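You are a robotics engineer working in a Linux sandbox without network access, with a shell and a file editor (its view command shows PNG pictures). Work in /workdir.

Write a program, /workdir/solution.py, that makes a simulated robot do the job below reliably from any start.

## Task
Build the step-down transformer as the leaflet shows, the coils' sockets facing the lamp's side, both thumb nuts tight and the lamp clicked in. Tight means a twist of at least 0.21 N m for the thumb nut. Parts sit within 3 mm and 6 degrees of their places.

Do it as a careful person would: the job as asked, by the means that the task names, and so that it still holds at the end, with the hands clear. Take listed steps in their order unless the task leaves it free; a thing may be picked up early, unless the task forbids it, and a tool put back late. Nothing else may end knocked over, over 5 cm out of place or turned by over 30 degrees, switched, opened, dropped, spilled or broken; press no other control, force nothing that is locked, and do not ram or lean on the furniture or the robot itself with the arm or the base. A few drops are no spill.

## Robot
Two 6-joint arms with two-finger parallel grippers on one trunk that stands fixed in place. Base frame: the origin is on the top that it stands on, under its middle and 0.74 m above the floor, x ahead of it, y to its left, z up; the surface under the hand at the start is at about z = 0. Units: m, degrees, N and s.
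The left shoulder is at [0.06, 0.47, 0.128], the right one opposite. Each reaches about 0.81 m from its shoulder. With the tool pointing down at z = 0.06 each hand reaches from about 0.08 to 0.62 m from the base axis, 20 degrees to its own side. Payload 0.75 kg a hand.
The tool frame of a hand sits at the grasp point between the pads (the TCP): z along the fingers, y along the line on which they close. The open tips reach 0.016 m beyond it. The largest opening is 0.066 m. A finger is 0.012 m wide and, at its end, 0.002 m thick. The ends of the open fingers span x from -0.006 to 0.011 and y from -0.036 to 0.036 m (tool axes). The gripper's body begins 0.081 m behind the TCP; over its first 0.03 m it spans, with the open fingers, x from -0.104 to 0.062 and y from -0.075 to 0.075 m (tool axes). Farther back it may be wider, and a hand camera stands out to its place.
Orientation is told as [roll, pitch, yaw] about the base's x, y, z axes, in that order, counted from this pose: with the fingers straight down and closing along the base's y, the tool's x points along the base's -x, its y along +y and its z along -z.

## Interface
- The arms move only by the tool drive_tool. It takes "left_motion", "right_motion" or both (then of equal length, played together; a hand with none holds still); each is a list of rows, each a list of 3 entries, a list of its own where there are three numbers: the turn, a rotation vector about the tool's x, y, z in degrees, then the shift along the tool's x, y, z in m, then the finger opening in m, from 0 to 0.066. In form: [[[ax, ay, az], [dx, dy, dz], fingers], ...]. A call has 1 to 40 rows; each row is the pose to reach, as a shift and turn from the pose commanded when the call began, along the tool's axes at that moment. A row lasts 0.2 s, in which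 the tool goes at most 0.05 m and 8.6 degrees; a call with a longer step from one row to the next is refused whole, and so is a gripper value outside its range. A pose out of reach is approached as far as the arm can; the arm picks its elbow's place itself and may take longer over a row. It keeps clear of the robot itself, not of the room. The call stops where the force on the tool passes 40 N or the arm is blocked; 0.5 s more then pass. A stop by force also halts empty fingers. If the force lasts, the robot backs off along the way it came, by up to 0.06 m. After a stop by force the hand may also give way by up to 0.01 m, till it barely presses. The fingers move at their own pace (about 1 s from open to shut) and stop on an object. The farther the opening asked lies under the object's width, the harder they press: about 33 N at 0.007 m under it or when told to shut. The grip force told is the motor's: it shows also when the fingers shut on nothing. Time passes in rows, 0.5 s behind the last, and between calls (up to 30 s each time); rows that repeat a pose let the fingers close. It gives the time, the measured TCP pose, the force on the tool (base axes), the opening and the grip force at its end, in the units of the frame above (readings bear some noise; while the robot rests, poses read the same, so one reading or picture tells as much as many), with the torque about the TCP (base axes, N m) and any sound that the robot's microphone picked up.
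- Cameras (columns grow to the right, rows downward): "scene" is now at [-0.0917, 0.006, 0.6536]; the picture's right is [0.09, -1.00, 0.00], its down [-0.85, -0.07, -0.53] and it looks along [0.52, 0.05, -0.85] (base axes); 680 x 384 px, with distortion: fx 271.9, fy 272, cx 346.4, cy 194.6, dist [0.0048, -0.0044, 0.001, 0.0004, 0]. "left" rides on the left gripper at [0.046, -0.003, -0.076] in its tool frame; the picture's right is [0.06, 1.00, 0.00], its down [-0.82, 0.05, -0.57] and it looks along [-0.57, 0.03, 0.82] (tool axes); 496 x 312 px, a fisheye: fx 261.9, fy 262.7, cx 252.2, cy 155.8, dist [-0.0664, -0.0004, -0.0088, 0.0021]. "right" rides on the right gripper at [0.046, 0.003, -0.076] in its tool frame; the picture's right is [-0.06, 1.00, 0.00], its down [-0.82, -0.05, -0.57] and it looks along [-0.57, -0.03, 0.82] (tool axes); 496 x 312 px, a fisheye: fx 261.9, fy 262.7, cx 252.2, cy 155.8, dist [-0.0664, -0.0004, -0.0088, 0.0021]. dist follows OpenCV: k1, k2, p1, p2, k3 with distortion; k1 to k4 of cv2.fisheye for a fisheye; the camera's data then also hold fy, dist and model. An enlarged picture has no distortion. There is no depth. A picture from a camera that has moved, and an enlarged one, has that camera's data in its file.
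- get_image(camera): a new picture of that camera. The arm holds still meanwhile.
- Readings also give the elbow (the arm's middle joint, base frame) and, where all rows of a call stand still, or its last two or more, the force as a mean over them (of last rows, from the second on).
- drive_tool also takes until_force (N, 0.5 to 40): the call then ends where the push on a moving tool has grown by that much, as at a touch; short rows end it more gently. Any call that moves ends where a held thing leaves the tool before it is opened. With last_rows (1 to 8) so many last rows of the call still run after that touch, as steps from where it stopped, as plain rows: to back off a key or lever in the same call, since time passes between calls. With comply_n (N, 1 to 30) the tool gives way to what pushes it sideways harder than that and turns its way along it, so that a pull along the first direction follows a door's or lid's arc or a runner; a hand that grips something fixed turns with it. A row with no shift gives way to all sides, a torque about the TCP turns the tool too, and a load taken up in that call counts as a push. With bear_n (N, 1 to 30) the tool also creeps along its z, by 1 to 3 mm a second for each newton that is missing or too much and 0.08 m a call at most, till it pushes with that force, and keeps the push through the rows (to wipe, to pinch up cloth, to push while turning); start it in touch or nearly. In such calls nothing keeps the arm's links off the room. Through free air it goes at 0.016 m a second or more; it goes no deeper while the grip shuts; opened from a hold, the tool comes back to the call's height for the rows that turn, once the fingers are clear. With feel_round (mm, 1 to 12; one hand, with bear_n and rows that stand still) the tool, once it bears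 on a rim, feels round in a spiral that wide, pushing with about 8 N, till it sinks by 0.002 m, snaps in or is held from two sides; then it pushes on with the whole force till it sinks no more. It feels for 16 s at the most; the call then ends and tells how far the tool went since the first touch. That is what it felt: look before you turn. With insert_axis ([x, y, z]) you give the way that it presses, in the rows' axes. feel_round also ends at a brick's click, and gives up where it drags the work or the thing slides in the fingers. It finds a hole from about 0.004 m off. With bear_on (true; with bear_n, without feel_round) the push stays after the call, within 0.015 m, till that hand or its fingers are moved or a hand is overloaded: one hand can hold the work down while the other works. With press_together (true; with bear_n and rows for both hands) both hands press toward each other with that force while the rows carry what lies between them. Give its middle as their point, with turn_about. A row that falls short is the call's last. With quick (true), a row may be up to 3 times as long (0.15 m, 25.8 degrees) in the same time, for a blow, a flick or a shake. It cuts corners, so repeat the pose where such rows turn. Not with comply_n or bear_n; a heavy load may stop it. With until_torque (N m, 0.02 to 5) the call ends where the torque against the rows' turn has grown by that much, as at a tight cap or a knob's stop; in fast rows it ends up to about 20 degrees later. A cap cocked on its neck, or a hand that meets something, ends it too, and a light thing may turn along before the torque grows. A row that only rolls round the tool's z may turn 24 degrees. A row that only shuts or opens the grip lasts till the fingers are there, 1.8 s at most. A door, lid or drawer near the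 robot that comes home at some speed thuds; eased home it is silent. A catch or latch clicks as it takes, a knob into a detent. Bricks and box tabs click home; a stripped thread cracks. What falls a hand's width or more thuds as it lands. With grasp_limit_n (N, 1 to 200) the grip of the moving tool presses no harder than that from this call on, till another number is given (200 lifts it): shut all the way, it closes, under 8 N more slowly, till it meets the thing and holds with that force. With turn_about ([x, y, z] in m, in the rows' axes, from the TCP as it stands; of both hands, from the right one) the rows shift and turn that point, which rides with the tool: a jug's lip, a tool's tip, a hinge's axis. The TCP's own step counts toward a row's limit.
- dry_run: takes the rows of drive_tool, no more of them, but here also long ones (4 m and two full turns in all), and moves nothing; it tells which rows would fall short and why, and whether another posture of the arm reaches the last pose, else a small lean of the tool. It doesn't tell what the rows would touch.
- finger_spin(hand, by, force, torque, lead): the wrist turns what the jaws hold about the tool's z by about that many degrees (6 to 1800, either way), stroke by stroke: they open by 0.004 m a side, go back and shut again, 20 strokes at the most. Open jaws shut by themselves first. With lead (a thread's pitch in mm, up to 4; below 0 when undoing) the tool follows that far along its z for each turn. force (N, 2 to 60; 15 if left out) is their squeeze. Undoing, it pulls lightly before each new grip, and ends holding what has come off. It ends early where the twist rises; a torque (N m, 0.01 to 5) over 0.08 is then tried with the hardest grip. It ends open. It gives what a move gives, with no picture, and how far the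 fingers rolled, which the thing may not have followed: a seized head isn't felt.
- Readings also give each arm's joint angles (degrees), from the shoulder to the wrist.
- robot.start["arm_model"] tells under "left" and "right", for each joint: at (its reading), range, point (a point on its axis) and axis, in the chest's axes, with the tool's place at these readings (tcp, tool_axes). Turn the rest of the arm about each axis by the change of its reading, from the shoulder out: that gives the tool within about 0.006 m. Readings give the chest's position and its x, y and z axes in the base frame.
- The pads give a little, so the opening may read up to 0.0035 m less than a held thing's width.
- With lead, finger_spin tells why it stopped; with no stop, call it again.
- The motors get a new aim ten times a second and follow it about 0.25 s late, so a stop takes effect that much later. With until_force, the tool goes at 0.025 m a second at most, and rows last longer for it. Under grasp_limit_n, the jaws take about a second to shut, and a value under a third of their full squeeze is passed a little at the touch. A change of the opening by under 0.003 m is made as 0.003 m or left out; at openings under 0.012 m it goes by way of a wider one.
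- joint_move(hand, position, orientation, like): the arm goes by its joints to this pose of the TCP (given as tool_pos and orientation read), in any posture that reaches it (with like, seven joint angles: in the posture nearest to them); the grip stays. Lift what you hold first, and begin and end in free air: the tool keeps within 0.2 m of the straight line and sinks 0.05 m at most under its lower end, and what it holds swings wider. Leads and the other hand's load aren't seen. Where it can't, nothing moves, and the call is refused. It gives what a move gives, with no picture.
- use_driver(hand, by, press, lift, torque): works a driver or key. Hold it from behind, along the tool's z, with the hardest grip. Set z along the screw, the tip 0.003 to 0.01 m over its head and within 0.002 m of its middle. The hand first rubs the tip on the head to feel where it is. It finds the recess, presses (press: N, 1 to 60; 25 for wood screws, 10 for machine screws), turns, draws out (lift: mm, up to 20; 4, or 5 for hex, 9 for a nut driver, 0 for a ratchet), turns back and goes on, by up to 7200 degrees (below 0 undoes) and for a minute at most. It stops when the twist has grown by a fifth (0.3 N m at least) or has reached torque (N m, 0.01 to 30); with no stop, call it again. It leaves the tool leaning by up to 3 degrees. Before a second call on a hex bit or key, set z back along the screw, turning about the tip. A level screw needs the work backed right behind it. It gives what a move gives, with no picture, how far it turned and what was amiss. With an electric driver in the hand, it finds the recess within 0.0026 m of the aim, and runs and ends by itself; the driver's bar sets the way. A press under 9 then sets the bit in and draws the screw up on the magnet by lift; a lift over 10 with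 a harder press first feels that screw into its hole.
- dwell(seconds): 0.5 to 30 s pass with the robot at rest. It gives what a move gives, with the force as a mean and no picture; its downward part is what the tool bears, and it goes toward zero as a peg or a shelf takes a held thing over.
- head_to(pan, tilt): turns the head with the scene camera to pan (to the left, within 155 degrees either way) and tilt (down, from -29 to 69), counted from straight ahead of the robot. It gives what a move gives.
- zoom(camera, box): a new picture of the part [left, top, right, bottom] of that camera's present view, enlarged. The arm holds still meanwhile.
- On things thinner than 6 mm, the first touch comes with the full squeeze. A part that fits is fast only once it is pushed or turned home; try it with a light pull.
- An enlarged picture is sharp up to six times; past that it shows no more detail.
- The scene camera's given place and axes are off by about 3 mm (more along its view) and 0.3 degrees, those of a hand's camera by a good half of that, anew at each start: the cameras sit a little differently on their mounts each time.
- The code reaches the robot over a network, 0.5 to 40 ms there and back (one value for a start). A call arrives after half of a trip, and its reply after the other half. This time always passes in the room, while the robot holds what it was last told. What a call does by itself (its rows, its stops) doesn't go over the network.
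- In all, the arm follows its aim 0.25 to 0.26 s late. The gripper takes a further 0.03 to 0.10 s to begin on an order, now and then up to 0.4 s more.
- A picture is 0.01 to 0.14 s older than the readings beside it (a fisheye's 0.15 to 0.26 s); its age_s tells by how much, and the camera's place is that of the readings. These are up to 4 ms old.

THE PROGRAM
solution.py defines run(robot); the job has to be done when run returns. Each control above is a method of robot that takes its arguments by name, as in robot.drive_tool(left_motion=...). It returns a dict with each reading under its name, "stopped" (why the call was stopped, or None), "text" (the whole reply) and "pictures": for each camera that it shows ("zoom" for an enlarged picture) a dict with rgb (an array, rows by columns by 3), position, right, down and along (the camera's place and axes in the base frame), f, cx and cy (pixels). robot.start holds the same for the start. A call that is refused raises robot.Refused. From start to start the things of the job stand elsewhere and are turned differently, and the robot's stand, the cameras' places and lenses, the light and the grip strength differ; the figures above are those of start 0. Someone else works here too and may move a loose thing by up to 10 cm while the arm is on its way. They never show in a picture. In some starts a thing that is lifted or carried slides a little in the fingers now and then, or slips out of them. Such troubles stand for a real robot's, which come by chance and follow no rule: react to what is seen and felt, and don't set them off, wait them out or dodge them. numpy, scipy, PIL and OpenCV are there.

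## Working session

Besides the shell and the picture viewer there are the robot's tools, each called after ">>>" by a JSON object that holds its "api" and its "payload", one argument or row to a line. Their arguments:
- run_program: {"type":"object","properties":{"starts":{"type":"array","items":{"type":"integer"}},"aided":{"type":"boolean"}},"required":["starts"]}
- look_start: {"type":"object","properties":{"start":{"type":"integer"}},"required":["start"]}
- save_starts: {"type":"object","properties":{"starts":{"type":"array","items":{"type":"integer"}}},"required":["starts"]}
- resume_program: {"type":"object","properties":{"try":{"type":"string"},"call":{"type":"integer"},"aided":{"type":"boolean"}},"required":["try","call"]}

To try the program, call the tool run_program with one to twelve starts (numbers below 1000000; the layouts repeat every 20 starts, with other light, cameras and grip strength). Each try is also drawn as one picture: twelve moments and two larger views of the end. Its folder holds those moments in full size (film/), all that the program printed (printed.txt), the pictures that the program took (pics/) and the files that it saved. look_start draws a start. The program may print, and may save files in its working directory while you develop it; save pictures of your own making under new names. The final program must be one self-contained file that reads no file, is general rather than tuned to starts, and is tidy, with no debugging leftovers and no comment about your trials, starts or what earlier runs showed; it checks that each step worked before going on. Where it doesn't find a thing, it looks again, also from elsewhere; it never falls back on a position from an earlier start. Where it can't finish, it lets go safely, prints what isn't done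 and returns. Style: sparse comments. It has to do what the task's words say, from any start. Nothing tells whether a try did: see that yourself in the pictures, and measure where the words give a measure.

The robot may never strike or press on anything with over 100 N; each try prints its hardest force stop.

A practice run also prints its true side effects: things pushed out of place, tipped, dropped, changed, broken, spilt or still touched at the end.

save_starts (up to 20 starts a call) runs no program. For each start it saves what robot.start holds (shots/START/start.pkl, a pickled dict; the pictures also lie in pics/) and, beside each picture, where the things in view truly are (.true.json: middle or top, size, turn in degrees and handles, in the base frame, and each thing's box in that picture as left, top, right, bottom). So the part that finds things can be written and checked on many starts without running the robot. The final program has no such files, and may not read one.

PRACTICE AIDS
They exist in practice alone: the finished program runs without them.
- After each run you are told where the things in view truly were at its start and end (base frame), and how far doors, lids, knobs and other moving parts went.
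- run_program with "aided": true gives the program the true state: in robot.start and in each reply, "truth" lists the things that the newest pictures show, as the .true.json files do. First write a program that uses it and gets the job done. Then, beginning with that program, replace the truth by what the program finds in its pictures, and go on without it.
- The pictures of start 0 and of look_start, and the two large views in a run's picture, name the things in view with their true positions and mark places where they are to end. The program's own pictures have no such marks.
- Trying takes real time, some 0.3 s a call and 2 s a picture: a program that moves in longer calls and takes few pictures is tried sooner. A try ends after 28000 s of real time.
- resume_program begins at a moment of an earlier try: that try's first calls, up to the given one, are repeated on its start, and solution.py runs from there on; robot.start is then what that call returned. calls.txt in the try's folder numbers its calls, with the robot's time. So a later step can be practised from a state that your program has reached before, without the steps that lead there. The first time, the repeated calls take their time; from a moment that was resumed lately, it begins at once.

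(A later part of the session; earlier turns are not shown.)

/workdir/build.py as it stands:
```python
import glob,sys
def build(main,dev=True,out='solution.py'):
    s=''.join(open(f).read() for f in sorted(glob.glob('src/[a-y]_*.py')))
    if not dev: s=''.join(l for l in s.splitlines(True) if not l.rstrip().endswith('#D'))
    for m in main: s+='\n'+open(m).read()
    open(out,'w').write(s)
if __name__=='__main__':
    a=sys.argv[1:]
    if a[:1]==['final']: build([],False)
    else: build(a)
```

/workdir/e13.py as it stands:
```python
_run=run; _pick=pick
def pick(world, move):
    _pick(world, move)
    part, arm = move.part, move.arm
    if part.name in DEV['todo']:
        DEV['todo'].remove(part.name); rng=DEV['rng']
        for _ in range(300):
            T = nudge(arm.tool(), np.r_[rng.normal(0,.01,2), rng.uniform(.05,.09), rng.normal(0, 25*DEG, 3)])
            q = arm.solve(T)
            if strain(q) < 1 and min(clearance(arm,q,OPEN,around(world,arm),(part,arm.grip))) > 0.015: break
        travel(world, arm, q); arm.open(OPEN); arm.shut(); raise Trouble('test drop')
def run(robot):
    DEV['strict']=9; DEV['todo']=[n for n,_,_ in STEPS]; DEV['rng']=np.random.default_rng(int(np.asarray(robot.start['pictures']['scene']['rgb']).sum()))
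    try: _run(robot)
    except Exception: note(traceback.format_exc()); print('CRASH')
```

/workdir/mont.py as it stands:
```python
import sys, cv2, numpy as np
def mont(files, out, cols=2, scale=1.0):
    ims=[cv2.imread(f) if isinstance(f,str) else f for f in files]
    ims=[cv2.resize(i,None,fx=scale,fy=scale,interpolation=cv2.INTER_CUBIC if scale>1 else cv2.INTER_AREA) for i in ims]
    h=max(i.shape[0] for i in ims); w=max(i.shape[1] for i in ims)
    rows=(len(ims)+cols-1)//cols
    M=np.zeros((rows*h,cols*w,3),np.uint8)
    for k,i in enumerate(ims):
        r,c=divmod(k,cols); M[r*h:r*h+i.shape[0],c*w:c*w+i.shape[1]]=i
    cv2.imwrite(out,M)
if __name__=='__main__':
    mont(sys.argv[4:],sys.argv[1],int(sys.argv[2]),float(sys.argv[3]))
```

>>> {"api": "resume_program", "payload": {
  "try": "029_start33",
  "call": 416,
  "aided": true
}}

```text
start 33: the program ran to its end; ended at 692 s after 70 calls; force stops 0; side effects: none; picture: runs/032_start33/film.png
truly, at the start (base frame, m): horseshoe core middle [0.301, 0.26, 0.038], turned -43.0 degrees; red coil middle [0.415, -0.069, 0.025], turned 114.0 degrees; blue coil middle [0.438, -0.227, 0.025], turned -125.0 degrees; core yoke middle [0.256, -0.135, 0.01], turned 41.0 degrees; clamp bar middle [0.171, 0.281, 0.005], turned 57.0 degrees; thumb nut middle [0.083, -0.027, 0.009], turned 143.0 degrees; thumb nut middle [0.24, -0.345, 0.009], turned -77.0 degrees; plug-in lamp middle [0.168, 0.139, 0.014], turned -147.0 degrees; transformer foot middle [0.295, 0.05, 0.066], turned -90.0 degrees; green coil middle [0.37, 0.35, 0.025], turned -82.0 degrees; leaflet middle [0.576, 0.064, 0.133], turned -91.0 degrees
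truly, at the end (base frame, m): horseshoe core middle [0.31, 0.05, 0.054], turned -90.0 degrees; red coil middle [0.31, 0.085, 0.061], turned -90.0 degrees; blue coil middle [0.311, 0.015, 0.061], turned -90.0 degrees; core yoke middle [0.31, 0.051, 0.102], turned 91.0 degrees; clamp bar middle [0.309, 0.051, 0.117], turned 90.0 degrees; thumb nut middle [0.31, 0.132, 0.131], turned -150.0 degrees; thumb nut middle [0.31, -0.032, 0.131], turned 51.0 degrees; plug-in lamp middle [0.258, -0.01, 0.038], turned -170.0 degrees; green coil middle [0.37, 0.35, 0.025], turned -82.0 degrees
left thumb nut 0 net twist 0.37 roll -107.1 true yaw -149.0
left thumb nut 1 net twist 0.30 roll -104.9 true yaw -149.0
left thumb nut 2 net twist 0.25 roll -102.5 true yaw -149.0
left thumb nut 3 net twist 0.25 roll -101.0 true yaw -149.0
left thumb nut 4 net twist 0.23 roll -98.8 true yaw -149.0
left thumb nut 5 net twist 0.29 roll -96.9 true yaw -149.0
left thumb nut 6 net twist 0.30 roll -94.9 true yaw -149.0
left thumb nut 7 net twist 0.42 roll -93.2 true yaw -150.0
left thumb nut 8 net twist 0.45 roll -91.2 true yaw -150.0
right thumb nut 0 net twist 0.26 roll -106.6 true yaw 55.0
right thumb nut 1 net twist 0.30 roll -104.8 true yaw 55.0
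right thumb nut 2 net twist 0.25 roll -102.8 true yaw 55.0
right thumb nut 3 net twist 0.28 roll -100.8 true yaw 55.0
right thumb nut 4 net twist 0.37 roll -98.7 true yaw 54.0
right thumb nut 5 net twist 0.38 roll -97.1 true yaw 54.0
right thumb nut 6 net twist 0.40 roll -94.8 true yaw 53.0
right thumb nut 7 net twist 0.45 roll -93.0 true yaw 52.0
right thumb nut 8 net twist 0.47 roll -90.9 true yaw 51.0
```

```bash
cd /workdir && for d in runs/02[3-9]_start*; do f=$(grep -m1 " closed" $d/log.txt | awk '{print $4}'); t=$(grep -E "^[0-9]+ turn|RESULT .* nut" $d/log.txt | awk '$2=="RESULT"{printf "%s || ", s; s=""} $2=="turn" && $6>0.12{s=s sprintf(" %s",$6)}' | cut -c1-160); [ -n "$t" ] && echo "$f $d $t"; done | sort -n | awk 'NR<=12 || NR%5==0'; python3 build.py z_dev.py e13.py
```

```text
27.40 runs/026_start8  0.14 0.35 ||  0.13 0.27 0.22 0.33 || 
28.00 runs/028_start21  0.30 0.45 ||  0.13 0.31 0.39 || 
28.80 runs/028_start28  0.47 ||  0.19 0.28 0.38 || 
29.30 runs/029_start38  0.25 0.38 ||  0.24 0.33 || 
29.90 runs/026_start14  0.15 0.23 0.31 0.44 ||  0.15 0.27 0.37 || 
31.10 runs/026_start16  0.18 0.35 ||  0.17 0.29 0.28 0.37 || 
31.40 runs/024_start2  0.14 0.27 0.42 ||  0.14 0.21 0.34 || 
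31.50 runs/026_start9  0.13 0.24 0.18 0.30 0.44 ||  0.30 0.23 0.23 0.41 || 
32.30 runs/029_start44  0.20 0.34 ||  0.49 || 
32.50 runs/026_start6  0.27 0.40 ||  0.22 0.37 || 
32.60 runs/027_start11  0.22 0.24 0.34 ||  0.13 0.28 0.45 || 
32.70 runs/026_start12  0.13 0.29 0.39 ||  0.21 0.23 0.15 0.36 || 
32.70 runs/029_start43  0.26 0.40 ||  0.28 0.34 || 
32.90 runs/029_start36  0.47 ||  0.45 || 
33.10 runs/026_start3  0.24 0.39 ||  0.49 || 
33.30 runs/029_start32  0.47 ||  0.24 0.39 || grep: runs/025_start3/log.txt: No such file or directory
grep: runs/025_start3/log.txt: No such file or directory
```

>>> {"api": "run_program", "payload": {
  "starts": [46,47,48,49,50,51,52,53],
  "aided": true
}}

```text
start 46: the program ran to its end; ended at 1833 s after 1089 calls; force stops 0; side effects: none; picture: runs/033_start46/film.png
truly, at the start (base frame, m): horseshoe core middle [0.068, 0.193, 0.038], turned -67.0 degrees; red coil middle [-0.024, 0.127, 0.025], turned -1.0 degrees; blue coil middle [0.243, -0.262, 0.025], turned -14.0 degrees; core yoke middle [0.071, -0.186, 0.01], turned 126.0 degrees; clamp bar middle [0.244, 0.103, 0.005], turned -86.0 degrees; thumb nut middle [0.139, -0.285, 0.009], turned 151.0 degrees; thumb nut middle [0.365, -0.252, 0.009], turned -82.0 degrees; plug-in lamp middle [0.062, -0.312, 0.014], turned -146.0 degrees; leaflet middle [0.429, 0.005, 0.133], turned -92.0 degrees; transformer foot middle [0.145, 0.0, 0.066], turned -90.0 degrees; green coil middle [0.22, 0.3, 0.025], turned -82.0 degrees
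truly, at the end (base frame, m): horseshoe core middle [0.16, 0.001, 0.054], turned 90.0 degrees; red coil middle [0.16, 0.036, 0.061], turned -90.0 degrees; blue coil middle [0.16, -0.034, 0.061], turned -90.0 degrees; core yoke middle [0.16, 0.002, 0.102], turned 90.0 degrees; clamp bar middle [0.16, -0.001, 0.117], turned -90.0 degrees; thumb nut middle [0.139, -0.285, 0.009], turned 151.0 degrees; thumb nut middle [0.374, -0.192, 0.012], turned 82.0 degrees; plug-in lamp middle [0.062, -0.312, 0.014], turned -146.0 degrees; green coil middle [0.22, 0.3, 0.025], turned -82.0 degrees
Stopped: the left thumb nut is not where it was.
Not done: left thumb nut, right thumb nut, lamp.

start 47: the program ran to its end; ended at 2017 s after 1105 calls; force stops 0; side effects: trafo lamp on the floor; picture: runs/033_start47/film.png
truly, at the start (base frame, m): horseshoe core middle [0.415, 0.069, 0.038], turned -151.0 degrees; red coil middle [0.172, 0.077, 0.025], turned 165.0 degrees; blue coil middle [0.385, -0.342, 0.025], turned -40.0 degrees; core yoke middle [0.136, -0.029, 0.01], turned -169.0 degrees; clamp bar middle [0.182, 0.264, 0.005], turned -46.0 degrees; thumb nut middle [0.535, -0.206, 0.009], turned -110.0 degrees; thumb nut middle [0.37, -0.188, 0.009], turned -13.0 degrees; plug-in lamp middle [0.258, -0.174, 0.014], turned 62.0 degrees; transformer foot middle [0.295, 0.05, 0.066], turned -90.0 degrees; leaflet middle [0.578, 0.096, 0.133], turned -91.0 degrees; green coil middle [0.37, 0.35, 0.025], turned -82.0 degrees
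truly, at the end (base frame, m): horseshoe core middle [0.31, 0.049, 0.054], turned -90.0 degrees; red coil middle [0.311, 0.084, 0.061], turned -90.0 degrees; blue coil middle [0.311, 0.014, 0.061], turned -90.0 degrees; core yoke middle [0.309, 0.05, 0.102], turned -90.0 degrees; clamp bar middle [0.31, 0.051, 0.117], turned -90.0 degrees; thumb nut middle [0.31, -0.032, 0.131], turned -168.0 degrees; thumb nut middle [0.31, 0.132, 0.131], turned -25.0 degrees; plug-in lamp middle [0.701, -0.577, -0.719], turned 51.0 degrees; green coil middle [0.37, 0.35, 0.025], turned -82.0 degrees
Stopped: the lamp is nowhere to be seen.
Not done: lamp.

start 48: the program ran to its end; ended at 1105 s after 793 calls; force stops 1, the hardest at 43 N; side effects: none; picture: runs/033_start48/film.png
truly, at the start (base frame, m): horseshoe core middle [0.333, 0.294, 0.038], turned -66.0 degrees; red coil middle [0.449, 0.212, 0.025], turned -111.0 degrees; blue coil middle [0.201, -0.314, 0.025], turned -133.0 degrees; core yoke middle [0.119, -0.037, 0.01], turned -143.0 degrees; clamp bar middle [0.141, 0.28, 0.005], turned 87.0 degrees; thumb nut middle [0.462, -0.053, 0.009], turned -26.0 degrees; thumb nut middle [0.365, -0.259, 0.009], turned -76.0 degrees; plug-in lamp middle [0.452, 0.057, 0.014], turned -105.0 degrees; transformer foot middle [0.345, 0.05, 0.066], turned -90.0 degrees; green coil middle [0.42, 0.35, 0.025], turned -82.0 degrees; leaflet middle [0.621, 0.052, 0.133], turned -90.0 degrees
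truly, at the end (base frame, m): horseshoe core middle [0.36, 0.049, 0.054], turned 90.0 degrees; red coil middle [0.359, 0.084, 0.061], turned -90.0 degrees; blue coil middle [0.359, 0.014, 0.061], turned -90.0 degrees; core yoke middle [0.359, 0.05, 0.102], turned 90.0 degrees; clamp bar middle [0.359, 0.049, 0.117], turned -90.0 degrees; thumb nut middle [0.36, 0.132, 0.131], turned -138.0 degrees; thumb nut middle [0.268, -0.099, 0.009], turned -82.0 degrees; plug-in lamp middle [0.452, 0.057, 0.014], turned -105.0 degrees; green coil middle [0.42, 0.35, 0.025], turned -82.0 degrees
Stopped: the right thumb nut is not between the fingers.
Not done: right thumb nut, lamp.

start 49: the program ran to its end; ended at 705 s after 490 calls; force stops 0; side effects: none; picture: runs/033_start49/film.png
truly, at the start (base frame, m): horseshoe core middle [0.303, 0.217, 0.038], turned -155.0 degrees; red coil middle [0.125, 0.165, 0.025], turned 43.0 degrees; blue coil middle [0.163, -0.105, 0.025], turned 22.0 degrees; core yoke middle [0.256, -0.167, 0.01], turned -27.0 degrees; clamp bar middle [0.187, 0.325, 0.005], turned -171.0 degrees; thumb nut middle [0.264, -0.349, 0.009], turned 176.0 degrees; thumb nut middle [0.426, -0.1, 0.009], turned -126.0 degrees; plug-in lamp middle [0.525, -0.201, 0.014], turned -111.0 degrees; transformer foot middle [0.295, 0.05, 0.066], turned -90.0 degrees; green coil middle [0.37, 0.35, 0.025], turned -82.0 degrees; leaflet middle [0.556, 0.165, 0.133], turned -90.0 degrees
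truly, at the end (base frame, m): horseshoe core middle [0.31, 0.05, 0.054], turned 90.0 degrees; red coil middle [0.311, 0.085, 0.061], turned -90.0 degrees; blue coil middle [0.311, 0.015, 0.061], turned -90.0 degrees; core yoke middle [0.311, 0.05, 0.102], turned -90.0 degrees; clamp bar middle [0.152, 0.32, 0.012], turned -136.0 degrees; thumb nut middle [0.264, -0.349, 0.009], turned 176.0 degrees; thumb nut middle [0.426, -0.1, 0.009], turned -126.0 degrees; plug-in lamp middle [0.525, -0.201, 0.014], turned -111.0 degrees; green coil middle [0.37, 0.35, 0.025], turned -82.0 degrees
Stopped: no hand can bring the clamp bar to its place.
Not done: clamp bar, left thumb nut, right thumb nut, lamp.

start 50: the program ran to its end; ended at 434 s after 307 calls; force stops 0; side effects: none; picture: runs/033_start50/film.png
truly, at the start (base frame, m): horseshoe core middle [0.145, 0.073, 0.038], turned -87.0 degrees; red coil middle [0.291, 0.264, 0.025], turned 123.0 degrees; blue coil middle [0.141, -0.068, 0.025], turned 97.0 degrees; core yoke middle [0.36, 0.12, 0.01], turned 58.0 degrees; clamp bar middle [0.046, 0.247, 0.005], turned 77.0 degrees; thumb nut middle [0.228, -0.269, 0.009], turned 124.0 degrees; thumb nut middle [0.395, -0.218, 0.009], turned 71.0 degrees; plug-in lamp middle [0.262, -0.157, 0.014], turned -127.0 degrees; transformer foot middle [0.245, 0.05, 0.066], turned -90.0 degrees; leaflet middle [0.529, 0.068, 0.133], turned -90.0 degrees; green coil middle [0.32, 0.35, 0.025], turned -82.0 degrees
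truly, at the end (base frame, m): horseshoe core middle [0.26, 0.05, 0.054], turned 90.0 degrees; red coil middle [0.261, 0.085, 0.061], turned -90.0 degrees; blue coil middle [0.091, 0.003, 0.025], turned -83.0 degrees; core yoke middle [0.36, 0.12, 0.01], turned 58.0 degrees; clamp bar middle [0.046, 0.247, 0.005], turned 77.0 degrees; thumb nut middle [0.228, -0.269, 0.009], turned 124.0 degrees; thumb nut middle [0.395, -0.218, 0.009], turned 71.0 degrees; plug-in lamp middle [0.262, -0.157, 0.014], turned -127.0 degrees; green coil middle [0.32, 0.35, 0.025], turned -82.0 degrees
Stopped: the right arm was stopped: out of reach.
Not done: blue coil, yoke, clamp bar, left thumb nut, right thumb nut, lamp.

start 51: the program ran to its end; ended at 1160 s after 760 calls; force stops 0; side effects: none; picture: runs/033_start51/film.png
truly, at the start (base frame, m): horseshoe core middle [0.214, 0.06, 0.038], turned -160.0 degrees; red coil middle [0.387, 0.231, 0.025], turned 98.0 degrees; blue coil middle [0.164, -0.077, 0.025], turned 146.0 degrees; core yoke middle [0.398, -0.276, 0.01], turned 16.0 degrees; clamp bar middle [0.1, 0.273, 0.005], turned -134.0 degrees; thumb nut middle [0.444, -0.082, 0.009], turned -160.0 degrees; thumb nut middle [0.163, -0.166, 0.009], turned 96.0 degrees; plug-in lamp middle [0.381, -0.101, 0.014], turned -16.0 degrees; green coil middle [0.42, 0.35, 0.025], turned -82.0 degrees; transformer foot middle [0.345, 0.05, 0.066], turned -90.0 degrees; leaflet middle [0.628, 0.012, 0.133], turned -88.0 degrees
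truly, at the end (base frame, m): horseshoe core middle [0.361, 0.05, 0.054], turned -90.0 degrees; red coil middle [0.362, 0.085, 0.061], turned -90.0 degrees; blue coil middle [0.361, 0.015, 0.061], turned -90.0 degrees; core yoke middle [0.359, 0.049, 0.102], turned 90.0 degrees; clamp bar middle [0.361, 0.049, 0.117], turned 90.0 degrees; thumb nut middle [0.361, 0.132, 0.131], turned -2.0 degrees; thumb nut middle [0.36, -0.032, 0.131], turned -32.0 degrees; plug-in lamp middle [0.308, -0.01, 0.038], turned -12.0 degrees; green coil middle [0.42, 0.35, 0.025], turned -82.0 degrees
The transformer is built.

start 52: the program ran to its end; ended at 1061 s after 702 calls; force stops 0; side effects: none; picture: runs/033_start52/film.png
truly, at the start (base frame, m): horseshoe core middle [0.278, 0.245, 0.038], turned 60.0 degrees; red coil middle [0.41, 0.149, 0.025], turned 116.0 degrees; blue coil middle [0.195, -0.092, 0.025], turned -30.0 degrees; core yoke middle [0.296, -0.236, 0.01], turned -23.0 degrees; clamp bar middle [0.149, 0.15, 0.005], turned 80.0 degrees; thumb nut middle [0.434, -0.232, 0.009], turned -18.0 degrees; thumb nut middle [0.377, -0.234, 0.009], turned -87.0 degrees; plug-in lamp middle [0.244, 0.078, 0.014], turned -132.0 degrees; transformer foot middle [0.345, -0.05, 0.066], turned -90.0 degrees; green coil middle [0.42, 0.25, 0.025], turned -82.0 degrees; leaflet middle [0.606, -0.063, 0.133], turned -87.0 degrees
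truly, at the end (base frame, m): horseshoe core middle [0.36, -0.05, 0.054], turned -90.0 degrees; red coil middle [0.361, -0.015, 0.061], turned -90.0 degrees; blue coil middle [0.361, -0.085, 0.061], turned -90.0 degrees; core yoke middle [0.36, -0.051, 0.102], turned 90.0 degrees; clamp bar middle [0.359, -0.05, 0.117], turned 90.0 degrees; thumb nut middle [0.36, 0.032, 0.131], turned -35.0 degrees; thumb nut middle [0.36, -0.132, 0.131], turned 36.0 degrees; plug-in lamp middle [0.308, -0.11, 0.038], turned -86.0 degrees; green coil middle [0.42, 0.25, 0.025], turned -82.0 degrees
The transformer is built.

start 53: the program ran to its end; ended at 1276 s after 843 calls; force stops 0; side effects: none; picture: runs/033_start53/film.png
truly, at the start (base frame, m): horseshoe core middle [0.301, 0.26, 0.038], turned -43.0 degrees; red coil middle [0.415, -0.069, 0.025], turned 114.0 degrees; blue coil middle [0.438, -0.227, 0.025], turned -125.0 degrees; core yoke middle [0.256, -0.135, 0.01], turned 41.0 degrees; clamp bar middle [0.171, 0.281, 0.005], turned 57.0 degrees; thumb nut middle [0.083, -0.027, 0.009], turned 143.0 degrees; thumb nut middle [0.24, -0.345, 0.009], turned -77.0 degrees; plug-in lamp middle [0.168, 0.139, 0.014], turned -147.0 degrees; transformer foot middle [0.295, 0.05, 0.066], turned -90.0 degrees; green coil middle [0.37, 0.35, 0.025], turned -82.0 degrees; leaflet middle [0.576, 0.064, 0.133], turned -91.0 degrees
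truly, at the end (base frame, m): horseshoe core middle [0.31, 0.05, 0.054], turned 90.0 degrees; red coil middle [0.311, 0.085, 0.061], turned -90.0 degrees; blue coil middle [0.31, 0.015, 0.061], turned -90.0 degrees; core yoke middle [0.311, 0.05, 0.102], turned 90.0 degrees; clamp bar middle [0.31, 0.05, 0.117], turned 90.0 degrees; thumb nut middle [0.31, 0.132, 0.131], turned -163.0 degrees; thumb nut middle [0.31, -0.032, 0.131], turned -123.0 degrees; plug-in lamp middle [0.258, -0.01, 0.038], turned -139.0 degrees; green coil middle [0.37, 0.35, 0.025], turned -82.0 degrees
The transformer is built.
```

```bash
cd /workdir && for s in 46 47 48 49 50; do echo "== $s"; grep -E "TROUBLE|STOPPED|Error|hunted|searched.*False" runs/033_start$s/log.txt | cut -c1-170 | grep -v "test drop" | awk '{k=$2 $3 $4 $5; if(k!=l)print; l=k}' | tail -22; done
```

```text
== 46
566 TROUBLE the left arm was stopped: stopped in row 5 (left hand): the held thing left the tool; the commanded pose is now the measured one
637 searched left thumb nut 0.00 False (([139 -285 9] 151.00 0) ([374 -192 12] 82.00 180))
642 hunted left thumb nut 0.00 False (([139 -285 9] 151.00 0) ([374 -192 12] 82.00 180))
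691 TROUBLE the left thumb nut is not where it was
700 searched left thumb nut 0.00 False (([139 -285 9] 151.00 0) ([374 -192 12] 82.00 180))
708 hunted left thumb nut 0.54 [63.9 -290.7 34.3 -0.9 0.4 -0.4] (([139 -285 9] 151.00 0) ([374 -192 12] 82.00 180))
722 TROUBLE the left thumb nut is not where it was
731 searched left thumb nut 0.00 False (([139 -285 9] 151.00 0) ([374 -192 12] 82.00 180))
735 hunted left thumb nut 0.00 False (([139 -285 9] 151.00 0) ([374 -192 12] 82.00 180))
819 TROUBLE the left thumb nut is nowhere to be seen
825 searched left thumb nut 0.00 False (([139 -285 9] 151.00 0) ([374 -192 12] 82.00 180))
829 hunted left thumb nut 0.00 False (([139 -285 9] 151.00 0) ([374 -192 12] 82.00 180))
858 TROUBLE the left thumb nut is not where it was
866 searched left thumb nut 0.00 False (([139 -285 9] 151.00 0) ([374 -192 12] 82.00 180))
869 hunted left thumb nut 0.00 False (([139 -285 9] 151.00 0) ([374 -192 12] 82.00 180))
954 TROUBLE the left thumb nut is not where it was
963 searched left thumb nut 0.00 False (([139 -285 9] 151.00 0) ([374 -192 12] 82.00 180))
967 hunted left thumb nut 0.00 False (([139 -285 9] 151.00 0) ([374 -192 12] 82.00 180))
992 TROUBLE no hand can bring the left thumb nut to its place
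999 searched left thumb nut 0.00 False (([139 -285 9] 151.00 0) ([374 -192 12] 82.00 180))
1002 hunted left thumb nut 0.00 False (([139 -285 9] 151.00 0) ([374 -192 12] 82.00 180))
1088 TROUBLE the left thumb nut is not where it was
== 47
255 TROUBLE the yoke is not where it was
635 searched lamp 0.00 False (([701 -577 -719] 51.00 162))
640 hunted lamp 0.00 False (([701 -577 -719] 51.00 162))
724 TROUBLE the lamp is nowhere to be seen
728 searched lamp 0.00 False (([701 -577 -719] 51.00 162))
733 hunted lamp 0.00 False (([701 -577 -719] 51.00 162))
814 TROUBLE the lamp is nowhere to be seen
818 searched lamp 0.00 False (([701 -577 -719] 51.00 162))
821 hunted lamp 0.00 False (([701 -577 -719] 51.00 162))
908 TROUBLE the lamp is nowhere to be seen
912 searched lamp 0.00 False (([701 -577 -719] 51.00 162))
915 hunted lamp 0.00 False (([701 -577 -719] 51.00 162))
1007 TROUBLE the lamp is nowhere to be seen
1011 searched lamp 0.00 False (([701 -577 -719] 51.00 162))
1016 hunted lamp 0.00 False (([701 -577 -719] 51.00 162))
1105 TROUBLE the lamp is nowhere to be seen
== 48
151 TROUBLE the red coil is another way round in the fingers
170 STOPPED drive_tool stopped in row 5 (left hand): the force on the tool passed its limit at 43 N (the readings are from after the stop); the commanded pose is now the 
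170 TROUBLE the left arm was stopped: stopped in row 5 (left hand): the force on the tool passed its limit at 43 N (the readings are from after the stop); the commanded p
422 searched lamp 0.00 False (([452 57 14] -105.00 90))
424 searched left thumb nut 0.00 False (([462 -53 9] -26.00 0) ([365 -259 9] -76.00 0))
427 hunted left thumb nut 0.72 [465.3 -50.8 9 0 0 1] (([462 -53 9] -26.00 0) ([365 -259 9] -76.00 0))
450 searched lamp 0.00 False (([452 57 14] -105.00 90))
645 TROUBLE the right thumb nut is not between the fingers
654 searched lamp 0.00 False (([452 57 14] -105.00 90))
682 TROUBLE the right thumb nut is not between the fingers
691 searched lamp 0.00 False (([452 57 14] -105.00 90))
718 TROUBLE the right thumb nut is not between the fingers
727 searched lamp 0.00 False (([452 57 14] -105.00 90))
754 TROUBLE the right thumb nut is not between the fingers
763 searched lamp 0.00 False (([452 57 14] -105.00 90))
789 TROUBLE the right thumb nut is not between the fingers
== 49
217 TROUBLE the red coil is not where it was
279 TROUBLE the blue coil lies another way round
296 STOPPED drive_tool stopped in row 5 (right hand): the held thing left the tool; the commanded pose is now the measured one
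296 TROUBLE the right arm was stopped: stopped in row 5 (right hand): the held thing left the tool; the commanded pose is now the measured one
310 hunted blue coil 0.48 [-13.3 -186.9 25 0 0 -1] ()
316 hunted blue coil 0.60 [-14.4 -189.4 25 0 0 -1] ()
462 searched clamp bar 0.00 False (([152 320 12] -136.00 90))
468 hunted clamp bar 0.52 [455.6 290 23.7 0 -0.5 0.8] (([152 320 12] -136.00 90))
470 TROUBLE no hand can bring the clamp bar to its place
== 50
146 TROUBLE the red coil is not where it was
235 TROUBLE the right arm was stopped: out of reach
```

```bash
cd /workdir && echo ==46; sed -n '/^566 TROUBLE/,/^64[0-9] hunted/p' runs/033_start46/log.txt | grep -v "route\|settle\|legs" | cut -c1-210 | tail -32; echo ==48; sed -n '/^151 TROUBLE/,/^170 TROUBLE/p' runs/033_start48/log.txt | cut -c1-250 | tail -22; sed -n '/^5[5-9][0-9] PLAN/,/^645 TROUBLE/p' runs/033_start48/log.txt | grep -v "route\|settle\|legs" | cut -c1-230 | tail -30
```

```text
==46
601 suits [5 112.4 5 128.5 5 144.5 5 141.3]
604 held clamp bar [96 125.9 85.2 223.4 86.6 225.8 82.5 278.2] grip [-0.1 0.1 0.4 0.1 0.1 0.1] arm [0 0 0 0 0.1 0.1] foot [0 0 0] (([159 0 149] -90.00 0))
604 suits [5 112.8 5 128.8 5 144.8 5 141.7]
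607 press 13.00 0 [0 0 0] [0.6 -0.1 13.9 0.2 0.1 0.2] (-0.60 -0.40 1.10)
608 press -3.00 0 [0 0 0] [0.5 -0.5 0 -0.1 0 0.2] (0.30 -1.50 7.40)
612 held clamp bar [97.2 156.1 87.8 303 81.5 202.6 83.6 328.2] grip [-1 0.4 0.1 -0.7 0.2 0.1] arm [-0.1 0.4 -0.2 -0.1 0.1 0.1] foot [-0.1 0 -0.1] (([160 -1 117] -90.00 0))
612 RESULT clamp bar 0.88 [0.6 0.8 -0.1 0.5 0.1 0.2] (([160 -1 117] -90.00 0)) (([145 0 66] -90.00 0))
612 CHECKPOINT left thumb nut t=849 real=944
615 check foot (0.83 696.22) [-0.1 0.4 -0.2] ()
617 confirm left thumb nut 0.84 [0 0 0 0 0 0] (([139 -285 9] 151.00 0) ([365 -252 9] -82.00 0))
618 confirm right thumb nut 0.78 [-0.1 0 0 0 0 0] (([139 -285 9] 151.00 0) ([365 -252 9] -82.00 0))
618 PLAN left thumb nut False 3.45 right g31 at[-2.5  0.  20.7] y[ 0. -1.  0.] z[ 0.3  0.  -1. ] | gap51 p[ 366.7 -251.7   -0. ] q[ 27  15 113  18  53  86] | gap51 p[260.  -0.   0.] q[ 62  33  83  14  58 117]
622 part left thumb nut 0.70 [0.4 0.5 -1 0.1 0 -4] (([139 -285 9] 151.00 0) ([365 -252 9] -82.00 0))
625 closed 28.20 33.40 [0 -0.6 0.6 0.2 -0.1 0.4]
627 held left thumb nut [70.7 95.4 0 0 0 0 0 0] grip [-0.2 0.4 0 -0.1 -0.4 0] arm [0 0 0 0 0 0] foot [0 0 0] (([139 -285 9] 151.00 0) ([366 -253 30] -82.00 0))
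627 held left thumb nut [74.4 94.8 0 0 0 0 0 0] grip [1.4 -0.2 -2.3 0.1 0.5 0] arm [0 0 0 0 0 0] foot [0 0 0] (([139 -285 9] 151.00 0) ([366 -253 30] -82.00 0))
627 held left thumb nut [72.5 94.1 0 0 0 0 0 0] grip [0.8 -0.2 -2.7 0.1 2.8 0] arm [0 0 0 0 0 0] foot [0 0 0] (([139 -285 9] 151.00 0) ([366 -253 30] -82.00 0))
627 held left thumb nut [71.5 95.4 0 0 0 0 0 0] grip [1.4 -0.2 -2.5 0.1 -0.8 0] arm [0 0 0 0 0 0] foot [0 0 0] (([139 -285 9] 151.00 0) ([366 -253 30] -82.00 0))
629 TEXT drive_tool heard: thud
630 raise test drop
630 TROUBLE test drop
630 CHECKPOINT trouble t=876 real=972
632 check foot (0.82 696.22) [0 0 0] ()
634 confirm right thumb nut 0.78 [0.1 0 0 0 0 0] (([139 -285 9] 151.00 0) ([374 -192 12] 82.00 180))
635 seed left thumb nut [73.2 -0.8 9] 0.42
636 seed left thumb nut [532.3 -409 9] 0.42
637 seed left thumb nut [530.9 418.6 9] 0.42
637 searched left thumb nut 0.00 False (([139 -285 9] 151.00 0) ([374 -192 12] 82.00 180))
640 seed left thumb nut [515.5 -339.7 9] 0.50
641 seed left thumb nut [201.7 -152.1 9] 0.50
642 seed left thumb nut [524.9 -391.4 9] 0.50
642 hunted left thumb nut 0.00 False (([139 -285 9] 151.00 0) ([374 -192 12] 82.00 180))
==48
151 TROUBLE the red coil is another way round in the fingers
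151 CHECKPOINT trouble t=220 real=243
151 suits [5 24.7 5 35.8 5 46.8 5 55.2]
151 suits [5 24.7 5 35.8 5 46.8 5 55.2]
151 route 7 0.00 14.42 22.00
154 held red coil [93.5 230 0 0 0 0 0 0] grip [0.6 0.2 0.7 -0.1 1.2 -0.2] arm [0 0 0 0 0 0] foot [0 0 0] (([196 89 50] -119.00 179))
154 suits [5 25.9 5 37 5 48 5 55.7]
155 settle [0.7 0.5 -0.3 0.2 -0.5 -0.4]
158 route 0 0.00 10.53 25.00
160 check foot (0.83 1081.93) [-0.1 0.2 0] ()
162 confirm red coil 0.87 [0.4 -1.4 0 0 0 0.2] (([198 87 25] -120.00 180))
163 confirm blue coil 0.68 [0 0 0 0 0 0] (([201 -314 25] -133.00 0))
164 confirm left thumb nut 0.85 [0 0 0 0 0 0] (([462 -53 9] -26.00 0) ([365 -259 9] -76.00 0))
165 confirm right thumb nut 0.81 [0 0 0 0 0 0] (([462 -53 9] -26.00 0) ([365 -259 9] -76.00 0))
165 legs ((l 20 [200.4 88.6 50] [0 0 -1] 1.27) (l 20 [131.7 77.5 25] [-1 0 0] 1.86) (l 30 [131.7 77.5 25] [-1 0 0] 2.80) (l 30 [362.4 86.5 36] [0 0 1] 0.89))
165 PLAN red coil False 12.55 left g20 at[-5.7  0.  30.3] y[ 0. -1.  0.] z[0.7 0.  0.7] | gap66 p[200.4  88.6  50. ] q[-49  17 125 -72  46 125] | gap66 p[131.7  77.5  25. ] q[-69  36  87 -30  94 -33]
165 route 0 0.00 25.00 9.74
169 part red coil 0.52 [6.4 28 1.7 0.9 -0.6 -0.5] (([198 109 25] -121.00 180))
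170 STOPPED drive_tool stopped in row 5 (left hand): the force on the tool passed its limit at 43 N (the readings are from after the stop); the commanded pose is now the measured one
170 raise the left arm was stopped: stopped in row 5 (left hand): the force on the tool passed its limit at 43 N (the readings are from after the stop); the commanded pose is now the measured one
170 TROUBLE the left arm was stopped: stopped in row 5 (left hand): the force on the tool passed its limit at 43 N (the readings are from after the stop); the commanded pose is now the measured one
596 seed lamp [730.7 -350.1 13.3] 0.42
597 seed lamp [729.3 468.5 13.3] 0.42
597 searched lamp 0.00 False (([452 57 14] -105.00 90))
598 seed right thumb nut [379.9 -270.3 9] 0.79
598 searched right thumb nut 0.79 [382.5 -268.6 9 0 0 1] (([360 132 131] -138.00 0) ([379 -270 9] -79.00 0))
598 PLAN right thumb nut True 0.00 right g0 at[ 0.  0. 21.] y[ 0. -1.  0.] z[ 0.  0. -1.] | gap51 p[ 382.5 -268.6   -0. ] q[ 33  15 113  -2  51 -11] | gap51 p[361.8 -30.4 122. ] q[ 57  37  51  -2  90 -33]
601 part right thumb nut 0.67 [0.3 0.3 -0.4 -0.1 0.1 0] (([360 132 131] -138.00 0) ([379 -270 9] -79.00 0))
605 closed 27.90 32.50 [-0.5 1.2 -1.3 -0.1 0.3 0.2]
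607 held right thumb nut [80.1 94.1 0 0 0 0 0 0] grip [-1.1 0.2 0.4 0.3 0 0] arm [0 0 0 0 0 0] foot [0 0 0] (([360 132 131] -138.00 0) ([379 -269 29] -79.00 0))
607 CHECKPOINT picked right thumb nut t=864 real=994
607 rolls -132.00 132.00
607 suits [4 126 5 137 5 148 5 156]
611 held right thumb nut [79.9 94.1 72.4 226 58.4 16.4 80.6 113.1] grip [0.9 0 2.2 0.2 1.1 0] arm [0.1 0.7 0 0 0.3 0] foot [0.1 -0.2 0.3] (([360 132 131] -138.00 0) ([358 -30 159] 66.00 1))
611 held right thumb nut [74.7 94 70.2 227 23.3 17.4 79.7 113.1] grip [2 0 -3.4 0.1 0.5 0] arm [0 0.8 -0.1 0 0.3 0] foot [0.1 -0.2 0.3] (([360 132 131] -138.00 0) ([358 -30 159] 66.00 1))
611 held right thumb nut [55.1 90.1 68 228 12.7 18.9 79.7 112.5] grip [1 0 -1.4 -0.1 -2.1 0] arm [0 0.8 -0.3 0 0.3 0] foot [0.1 -0.2 0.3] (([360 132 131] -138.00 0) ([358 -30 159] 66.00 1))
611 held right thumb nut [54.1 92.5 68.1 228.7 31.8 29.5 80 107.5] grip [0.6 0 -0.7 0.1 -1.4 0] arm [0 0.7 -0.3 0.1 0.3 0] foot [0.1 -0.2 0.3] (([360 132 131] -138.00 0) ([358 -30 159] 66.00 1))
611 suits [5 128 5 139.2 5 150.2 5 158]
614 held right thumb nut [79.2 96 75.4 225.8 45.3 17.2 83.6 127.6] grip [-0.2 0.6 0.1 0.2 0.6 0] arm [0.2 0.8 -0.1 0 0.4 0] foot [0 0 0] (([360 132 131] -138.00 0) ([356 -33 153] 66.00 1))
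614 held right thumb nut [52.1 92.6 70 229.6 12.8 31.2 83.8 122.3] grip [0.5 0 0.4 0 -3.4 0] arm [0.1 0.8 -0.5 0 0.3 0] foot [0 0 0] (([360 132 131] -138.00 0) ([356 -33 153] 66.00 1))
614 held right thumb nut [75.6 94.5 73.1 227.1 37.2 17.1 83.4 126.4] grip [1.7 0.1 -1.2 -0.1 -3.1 0] arm [0.2 0.7 -0.4 0 0.3 0] foot [0 0 0] (([360 132 131] -138.00 0) ([356 -33 153] 66.00 1))
614 held right thumb nut [50.7 92 69.3 232.3 30.7 34.7 83.8 122.3] grip [-0.5 0 1 -0.1 -2 0] arm [0.1 0.7 -0.5 0.1 0.3 0] foot [0 0 0] (([360 132 131] -138.00 0) ([356 -33 153] 66.00 1))
614 suits [5 128.1 5 139.3 5 150.3 5 158.1]
619 press 3.00 0 [0 0 0] [-0.4 0.5 10.2 0.7 -0.5 0.1] (6.00 9.30 5.20)
621 pulled 0.35 10.42 (-5.40 -7.90 -3.60)
623 turn 120.96 6.58 0.11 -0.00 5.20 (([360 132 131] -138.00 0) ([354 -33 141] 163.00 0))
625 TEXT drive_tool heard: thud
633 held right thumb nut [10.8 109.9 70.4 231.6 11.1 69.8 81.5 144.2] grip [0.6 -0.1 0.5 0.1 0.5 0] arm [0.1 0.6 -0.3 0.1 0.4 0] foot [0 0 0] (([360 132 131] -138.00 0) ([268 -99 9] -82.00 0))
641 held right thumb nut [12.3 111.1 68.9 235.4 11.9 70.2 80.4 144.2] grip [0.5 0.3 -0.7 -0.3 0.4 0] arm [0 0.7 -0.4 0.1 0.3 0] foot [0 0 0] (([360 132 131] -138.00 0) ([268 -99 9] -82.00 0))
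645 raise the right thumb nut is not between the fingers
645 TROUBLE the right thumb nut is not between the fingers
```

```bash
cd /workdir && echo ==49; sed -n '/^45[0-9] TROUBLE/,/^472/p' runs/033_start49/log.txt | grep -v "route\|settle\|legs" | cut -c1-210 | head -24; echo ==50; sed -n '/^2[01][0-9] TROUBLE/,$p' runs/033_start50/log.txt | cut -c1-330 | head -36
```

```text
==49
454 TROUBLE test drop
454 CHECKPOINT trouble t=675 real=745
457 check foot (0.86 841.06) [0 0 0] ()
459 confirm lamp 0.79 [0 0 0 0 0 0] (([525 -201 14] -111.00 90))
460 confirm left thumb nut 0.85 [0 0 0 0 0 0] (([264 -349 9] 176.00 0) ([426 -100 9] -126.00 0))
461 seed clamp bar [153.2 326 5] 0.42
462 seed clamp bar [683.1 -197.9 5] 0.42
462 searched clamp bar 0.00 False (([152 320 12] -136.00 90))
466 seed clamp bar [213.8 379.4 5] 0.50
467 seed clamp bar [354.4 194.6 5] 0.50
468 seed clamp bar [452.1 351.7 5] 0.52
468 hunted clamp bar 0.52 [455.6 290 23.7 0 -0.5 0.8] (([152 320 12] -136.00 90))
470 raise no hand can bring the clamp bar to its place
470 TROUBLE no hand can bring the clamp bar to its place
470 CHECKPOINT trouble t=700 real=773
471 check foot (0.86 841.06) [0 0 0] ()
473 confirm lamp 0.80 [0 0 0 0 0 0.1] (([525 -201 14] -111.00 90))
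474 confirm clamp bar 0.58 [11.6 -4.8 0 0 0 -0.2] (([152 320 12] -136.00 90))
475 confirm left thumb nut 0.87 [0 0 0 0 0 0] (([264 -349 9] 176.00 0) ([426 -100 9] -126.00 0))
475 raise no hand can bring the clamp bar to its place
475 TROUBLE no hand can bring the clamp bar to its place
475 CHECKPOINT trouble t=700 real=777
476 check foot (0.86 841.06) [0 0 0] ()
478 confirm lamp 0.78 [0 0 0 0 0 0] (([525 -201 14] -111.00 90))
==50
```

```bash
cd /workdir && n=$(grep -n "^235 TROUBLE" runs/033_start50/log.txt | cut -d: -f1); sed -n "$((n-9)),$((n+16))p" runs/033_start50/log.txt | cut -c1-420; echo; grep -h " pulled" runs/02[3-9]*/log.txt runs/033*/log.txt 2>/dev/null | awk '{printf "%s/%s/%s  ", $3,$4,$7} END{print ""}' | tr -d ')' | fold -w 200
```

```text
228 confirm right thumb nut 0.82 [0 0 0 0 0 0] (([228 -269 9] 124.00 0) ([395 -218 9] 71.00 0))
229 seed blue coil [91 1.7 25] 0.68
229 searched blue coil 0.68 [94.7 4.9 25 -1 0 0] (([91 3 25] -83.00 90))
229 legs ((r 182 [100.7 -19.3 25] [-1 0 0] 3.01) (r 182 [165 -150 25] [-1 0 0] 0.81) (r 28 [165 -150 25] [-1 0 0] 1.82) (r 28 [140 -150 0] [0 0 1] 1.27) (r 0 [140 -150 0] [0 0 1] 0.00) (r 0 [263.6 16 36] [0 0 1] 0.00))
229 PLAN blue coil False 15.76 right g182 at[-6.9  0.  16. ] y[0. 1. 0.] z[0.9 0.  0.5] | gap58 p[100.7 -19.3  25. ] q[ 82  17 113  27  25 -45] | gap66 p[ 165. -150.   25.] q[  60   17  114   27   69 -134]
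229 route 0 0.00 25.00 9.30
233 part blue coil 0.93 [0 -0.4 -0.6 -0.1 -0.1 0.1] (([91 3 25] -83.00 90))
234 settle [-2.8 3.1 -3.5 0.1 0 0.2]
235 raise the right arm was stopped: out of reach
235 TROUBLE the right arm was stopped: out of reach
235 CHECKPOINT trouble t=336 real=363
237 route 0 0.00 19.09 25.00
241 check foot (0.84 889.41) [0 0 0] ()
243 confirm blue coil 0.69 [0 0 0 0 0 0] (([91 3 25] -83.00 90))
244 confirm lamp 0.72 [0 0 0 0 0 0] (([262 -157 14] -127.00 90))
245 confirm left thumb nut 0.82 [0 0 0 0 0 0] (([228 -269 9] 124.00 0) ([395 -218 9] 71.00 0))
246 confirm right thumb nut 0.83 [0 0 0 0 0 0] (([228 -269 9] 124.00 0) ([395 -218 9] 71.00 0))
246 legs ((r 182 [100.7 -19.4 25] [-1 0 0] 4.51) (r 182 [165 -150 25] [-1 0 0] 0.81) (r 28 [165 -150 25] [-1 0 0] 1.82) (r 28 [140 -150 0] [0 0 1] 1.27) (r 0 [140 -150 0] [0 0 1] 0.00) (r 0 [263.6 16 36] [0 0 1] 0.00))
246 PLAN blue coil False 17.26 right g182 at[-6.9  0.  16. ] y[0. 1. 0.] z[0.9 0.  0.5] | gap58 p[100.7 -19.4  25. ] q[ 82  17 113  27  25 -45] | gap66 p[ 165. -150.   25.] q[  60   17  114   27   69 -134]
246 route 0 0.00 25.00 9.30
250 part blue coil 0.93 [-0.1 -0.1 -0.5 0 -0.1 0] (([91 3 25] -83.00 90))
251 settle [-1.6 3.5 -6.6 0.2 -0.1 -0.2]
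252 raise the right arm was stopped: out of reach
252 TROUBLE the right arm was stopped: out of reach
252 CHECKPOINT trouble t=359 real=386
254 route 0 0.00 22.80 25.00

3.58/13.00/-3.90  3.27/12.41/-3.80  -0.00/6.79/-15.20  0.11/6.72/-11.10  0.21/6.14/-15.90  0.11/5.91/-13.70  7.90/19.38/-3.90  0.19/5.28/-9.40  0.31/6.58/-17.00  0.10/5.96/-15.10  -0.00/6.98/-16.10  0
.11/6.23/-14.60  -0.01/6.70/-18.10  0.00/5.96/-19.30  -0.00/7.43/-7.20  0.00/6.55/-2.10  0.31/7.24/-14.40  0.01/6.54/-12.60  0.09/7.15/-10.70  0.08/6.11/-6.90  0.32/7.26/-14.40  0.00/5.78/-14.20  0.20
/6.86/-10.40  2.60/11.82/-3.20  0.20/6.90/-16.60  -0.05/6.99/-8.90  0.08/5.99/-8.40  -0.02/5.93/-8.40  0.10/6.54/-16.60  0.00/6.45/-15.90  0.31/6.28/-12.90  0.12/7.71/-13.10  3.50/12.85/-2.70  0.29/6.
38/-16.00  -0.03/6.75/-6.70  3.49/12.59/-3.40  0.23/6.03/-14.10  0.14/6.60/-6.10  0.20/6.07/-15.00  0.06/7.64/-8.30  4.20/13.28/-3.20  0.22/6.21/-15.50  3.43/12.97/-4.90  0.21/6.49/-18.40  1.71/10.75/
-4.00  4.11/13.43/-4.70  0.10/6.52/-12.60  0.20/6.15/-16.70  0.05/7.34/-9.80  0.08/5.62/-18.00  5.18/15.74/-3.60  -0.01/7.27/-8.50  0.03/6.43/-8.00  0.31/7.43/-15.70  0.14/5.94/-16.70  -0.00/6.96/-11.
50  -0.02/5.99/-7.20  0.20/7.36/-14.60  0.05/6.66/-13.30  0.31/7.29/-12.70  0.20/5.83/-13.10  -0.07/6.31/-10.80  2.80/13.97/-2.20  6.90/15.91/-5.00  -0.00/7.25/1.40  0.20/7.99/-9.80  0.20/5.86/-15.40 
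 3.80/14.63/-4.30  0.09/6.85/-5.60  -0.01/6.46/-14.80  0.10/7.10/-9.10  -0.02/6.02/-7.50  0.31/6.67/-14.30  2.79/12.36/-3.10  0.18/6.17/-13.70  0.06/5.55/-7.70  0.00/6.12/-12.60  0.10/7.71/-12.70  0.2
1/6.66/-16.00  0.10/6.51/-8.90  2.94/12.01/-2.80  0.42/6.12/-16.10  0.12/7.51/-13.40  0.20/5.45/-12.10  0.35/10.42/-3.60  0.20/7.01/-13.20  -0.01/8.20/-8.30  0.18/6.76/-8.70  0.30/6.71/-13.70  0.09/5.
55/-13.70  0.10/6.92/-8.40  
```

```bash
cd /workdir && ls runs/033_start48/s*_614_* runs/033_start48/s*_169_*; python3 mont.py tmp/a.png 3 1 $(ls runs/033_start48/s*_614_* | head -2) $(ls runs/033_start48/s*_169_*); cat recpic.py
```

```text
runs/033_start48/s039_169_red_coil.jpg
runs/033_start48/s148_614_held_right_thumb_nut.jpg
runs/033_start48/s149_614_held_right_thumb_nut.jpg
runs/033_start48/s150_614_held_right_thumb_nut.jpg
runs/033_start48/s151_614_held_right_thumb_nut.jpg
runs/033_start48/s152_614_held_right_thumb_nut.jpg
runs/033_start48/s153_614_held_right_thumb_nut.jpg
runs/033_start48/s154_614_held_right_thumb_nut.jpg
runs/033_start48/s155_614_held_right_thumb_nut.jpg
"""./py recpic.py out folder:call ... : montage of recorded zooms"""
import sys,cv2
from replay import load
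from mont import mont
recs={}; files=[]
for a in sys.argv[3:]:
    f,i=a.split(':'); f='runs/'+f; rec=recs.get(f) or recs.setdefault(f,load(f))
    im=rec[int(i)][2]['pictures']['zoom']['rgb'][:,:,::-1].copy(); cv2.putText(im,a,(3,14),0,0.5,(255,255,0)); n='tmp/rp_%d.png'%len(files); cv2.imwrite(n,im); files.append(n)
import os; os.system('python3 mont.py tmp/a.png %s %s %s'%(sys.argv[1],sys.argv[2],' '.join(files)))
```

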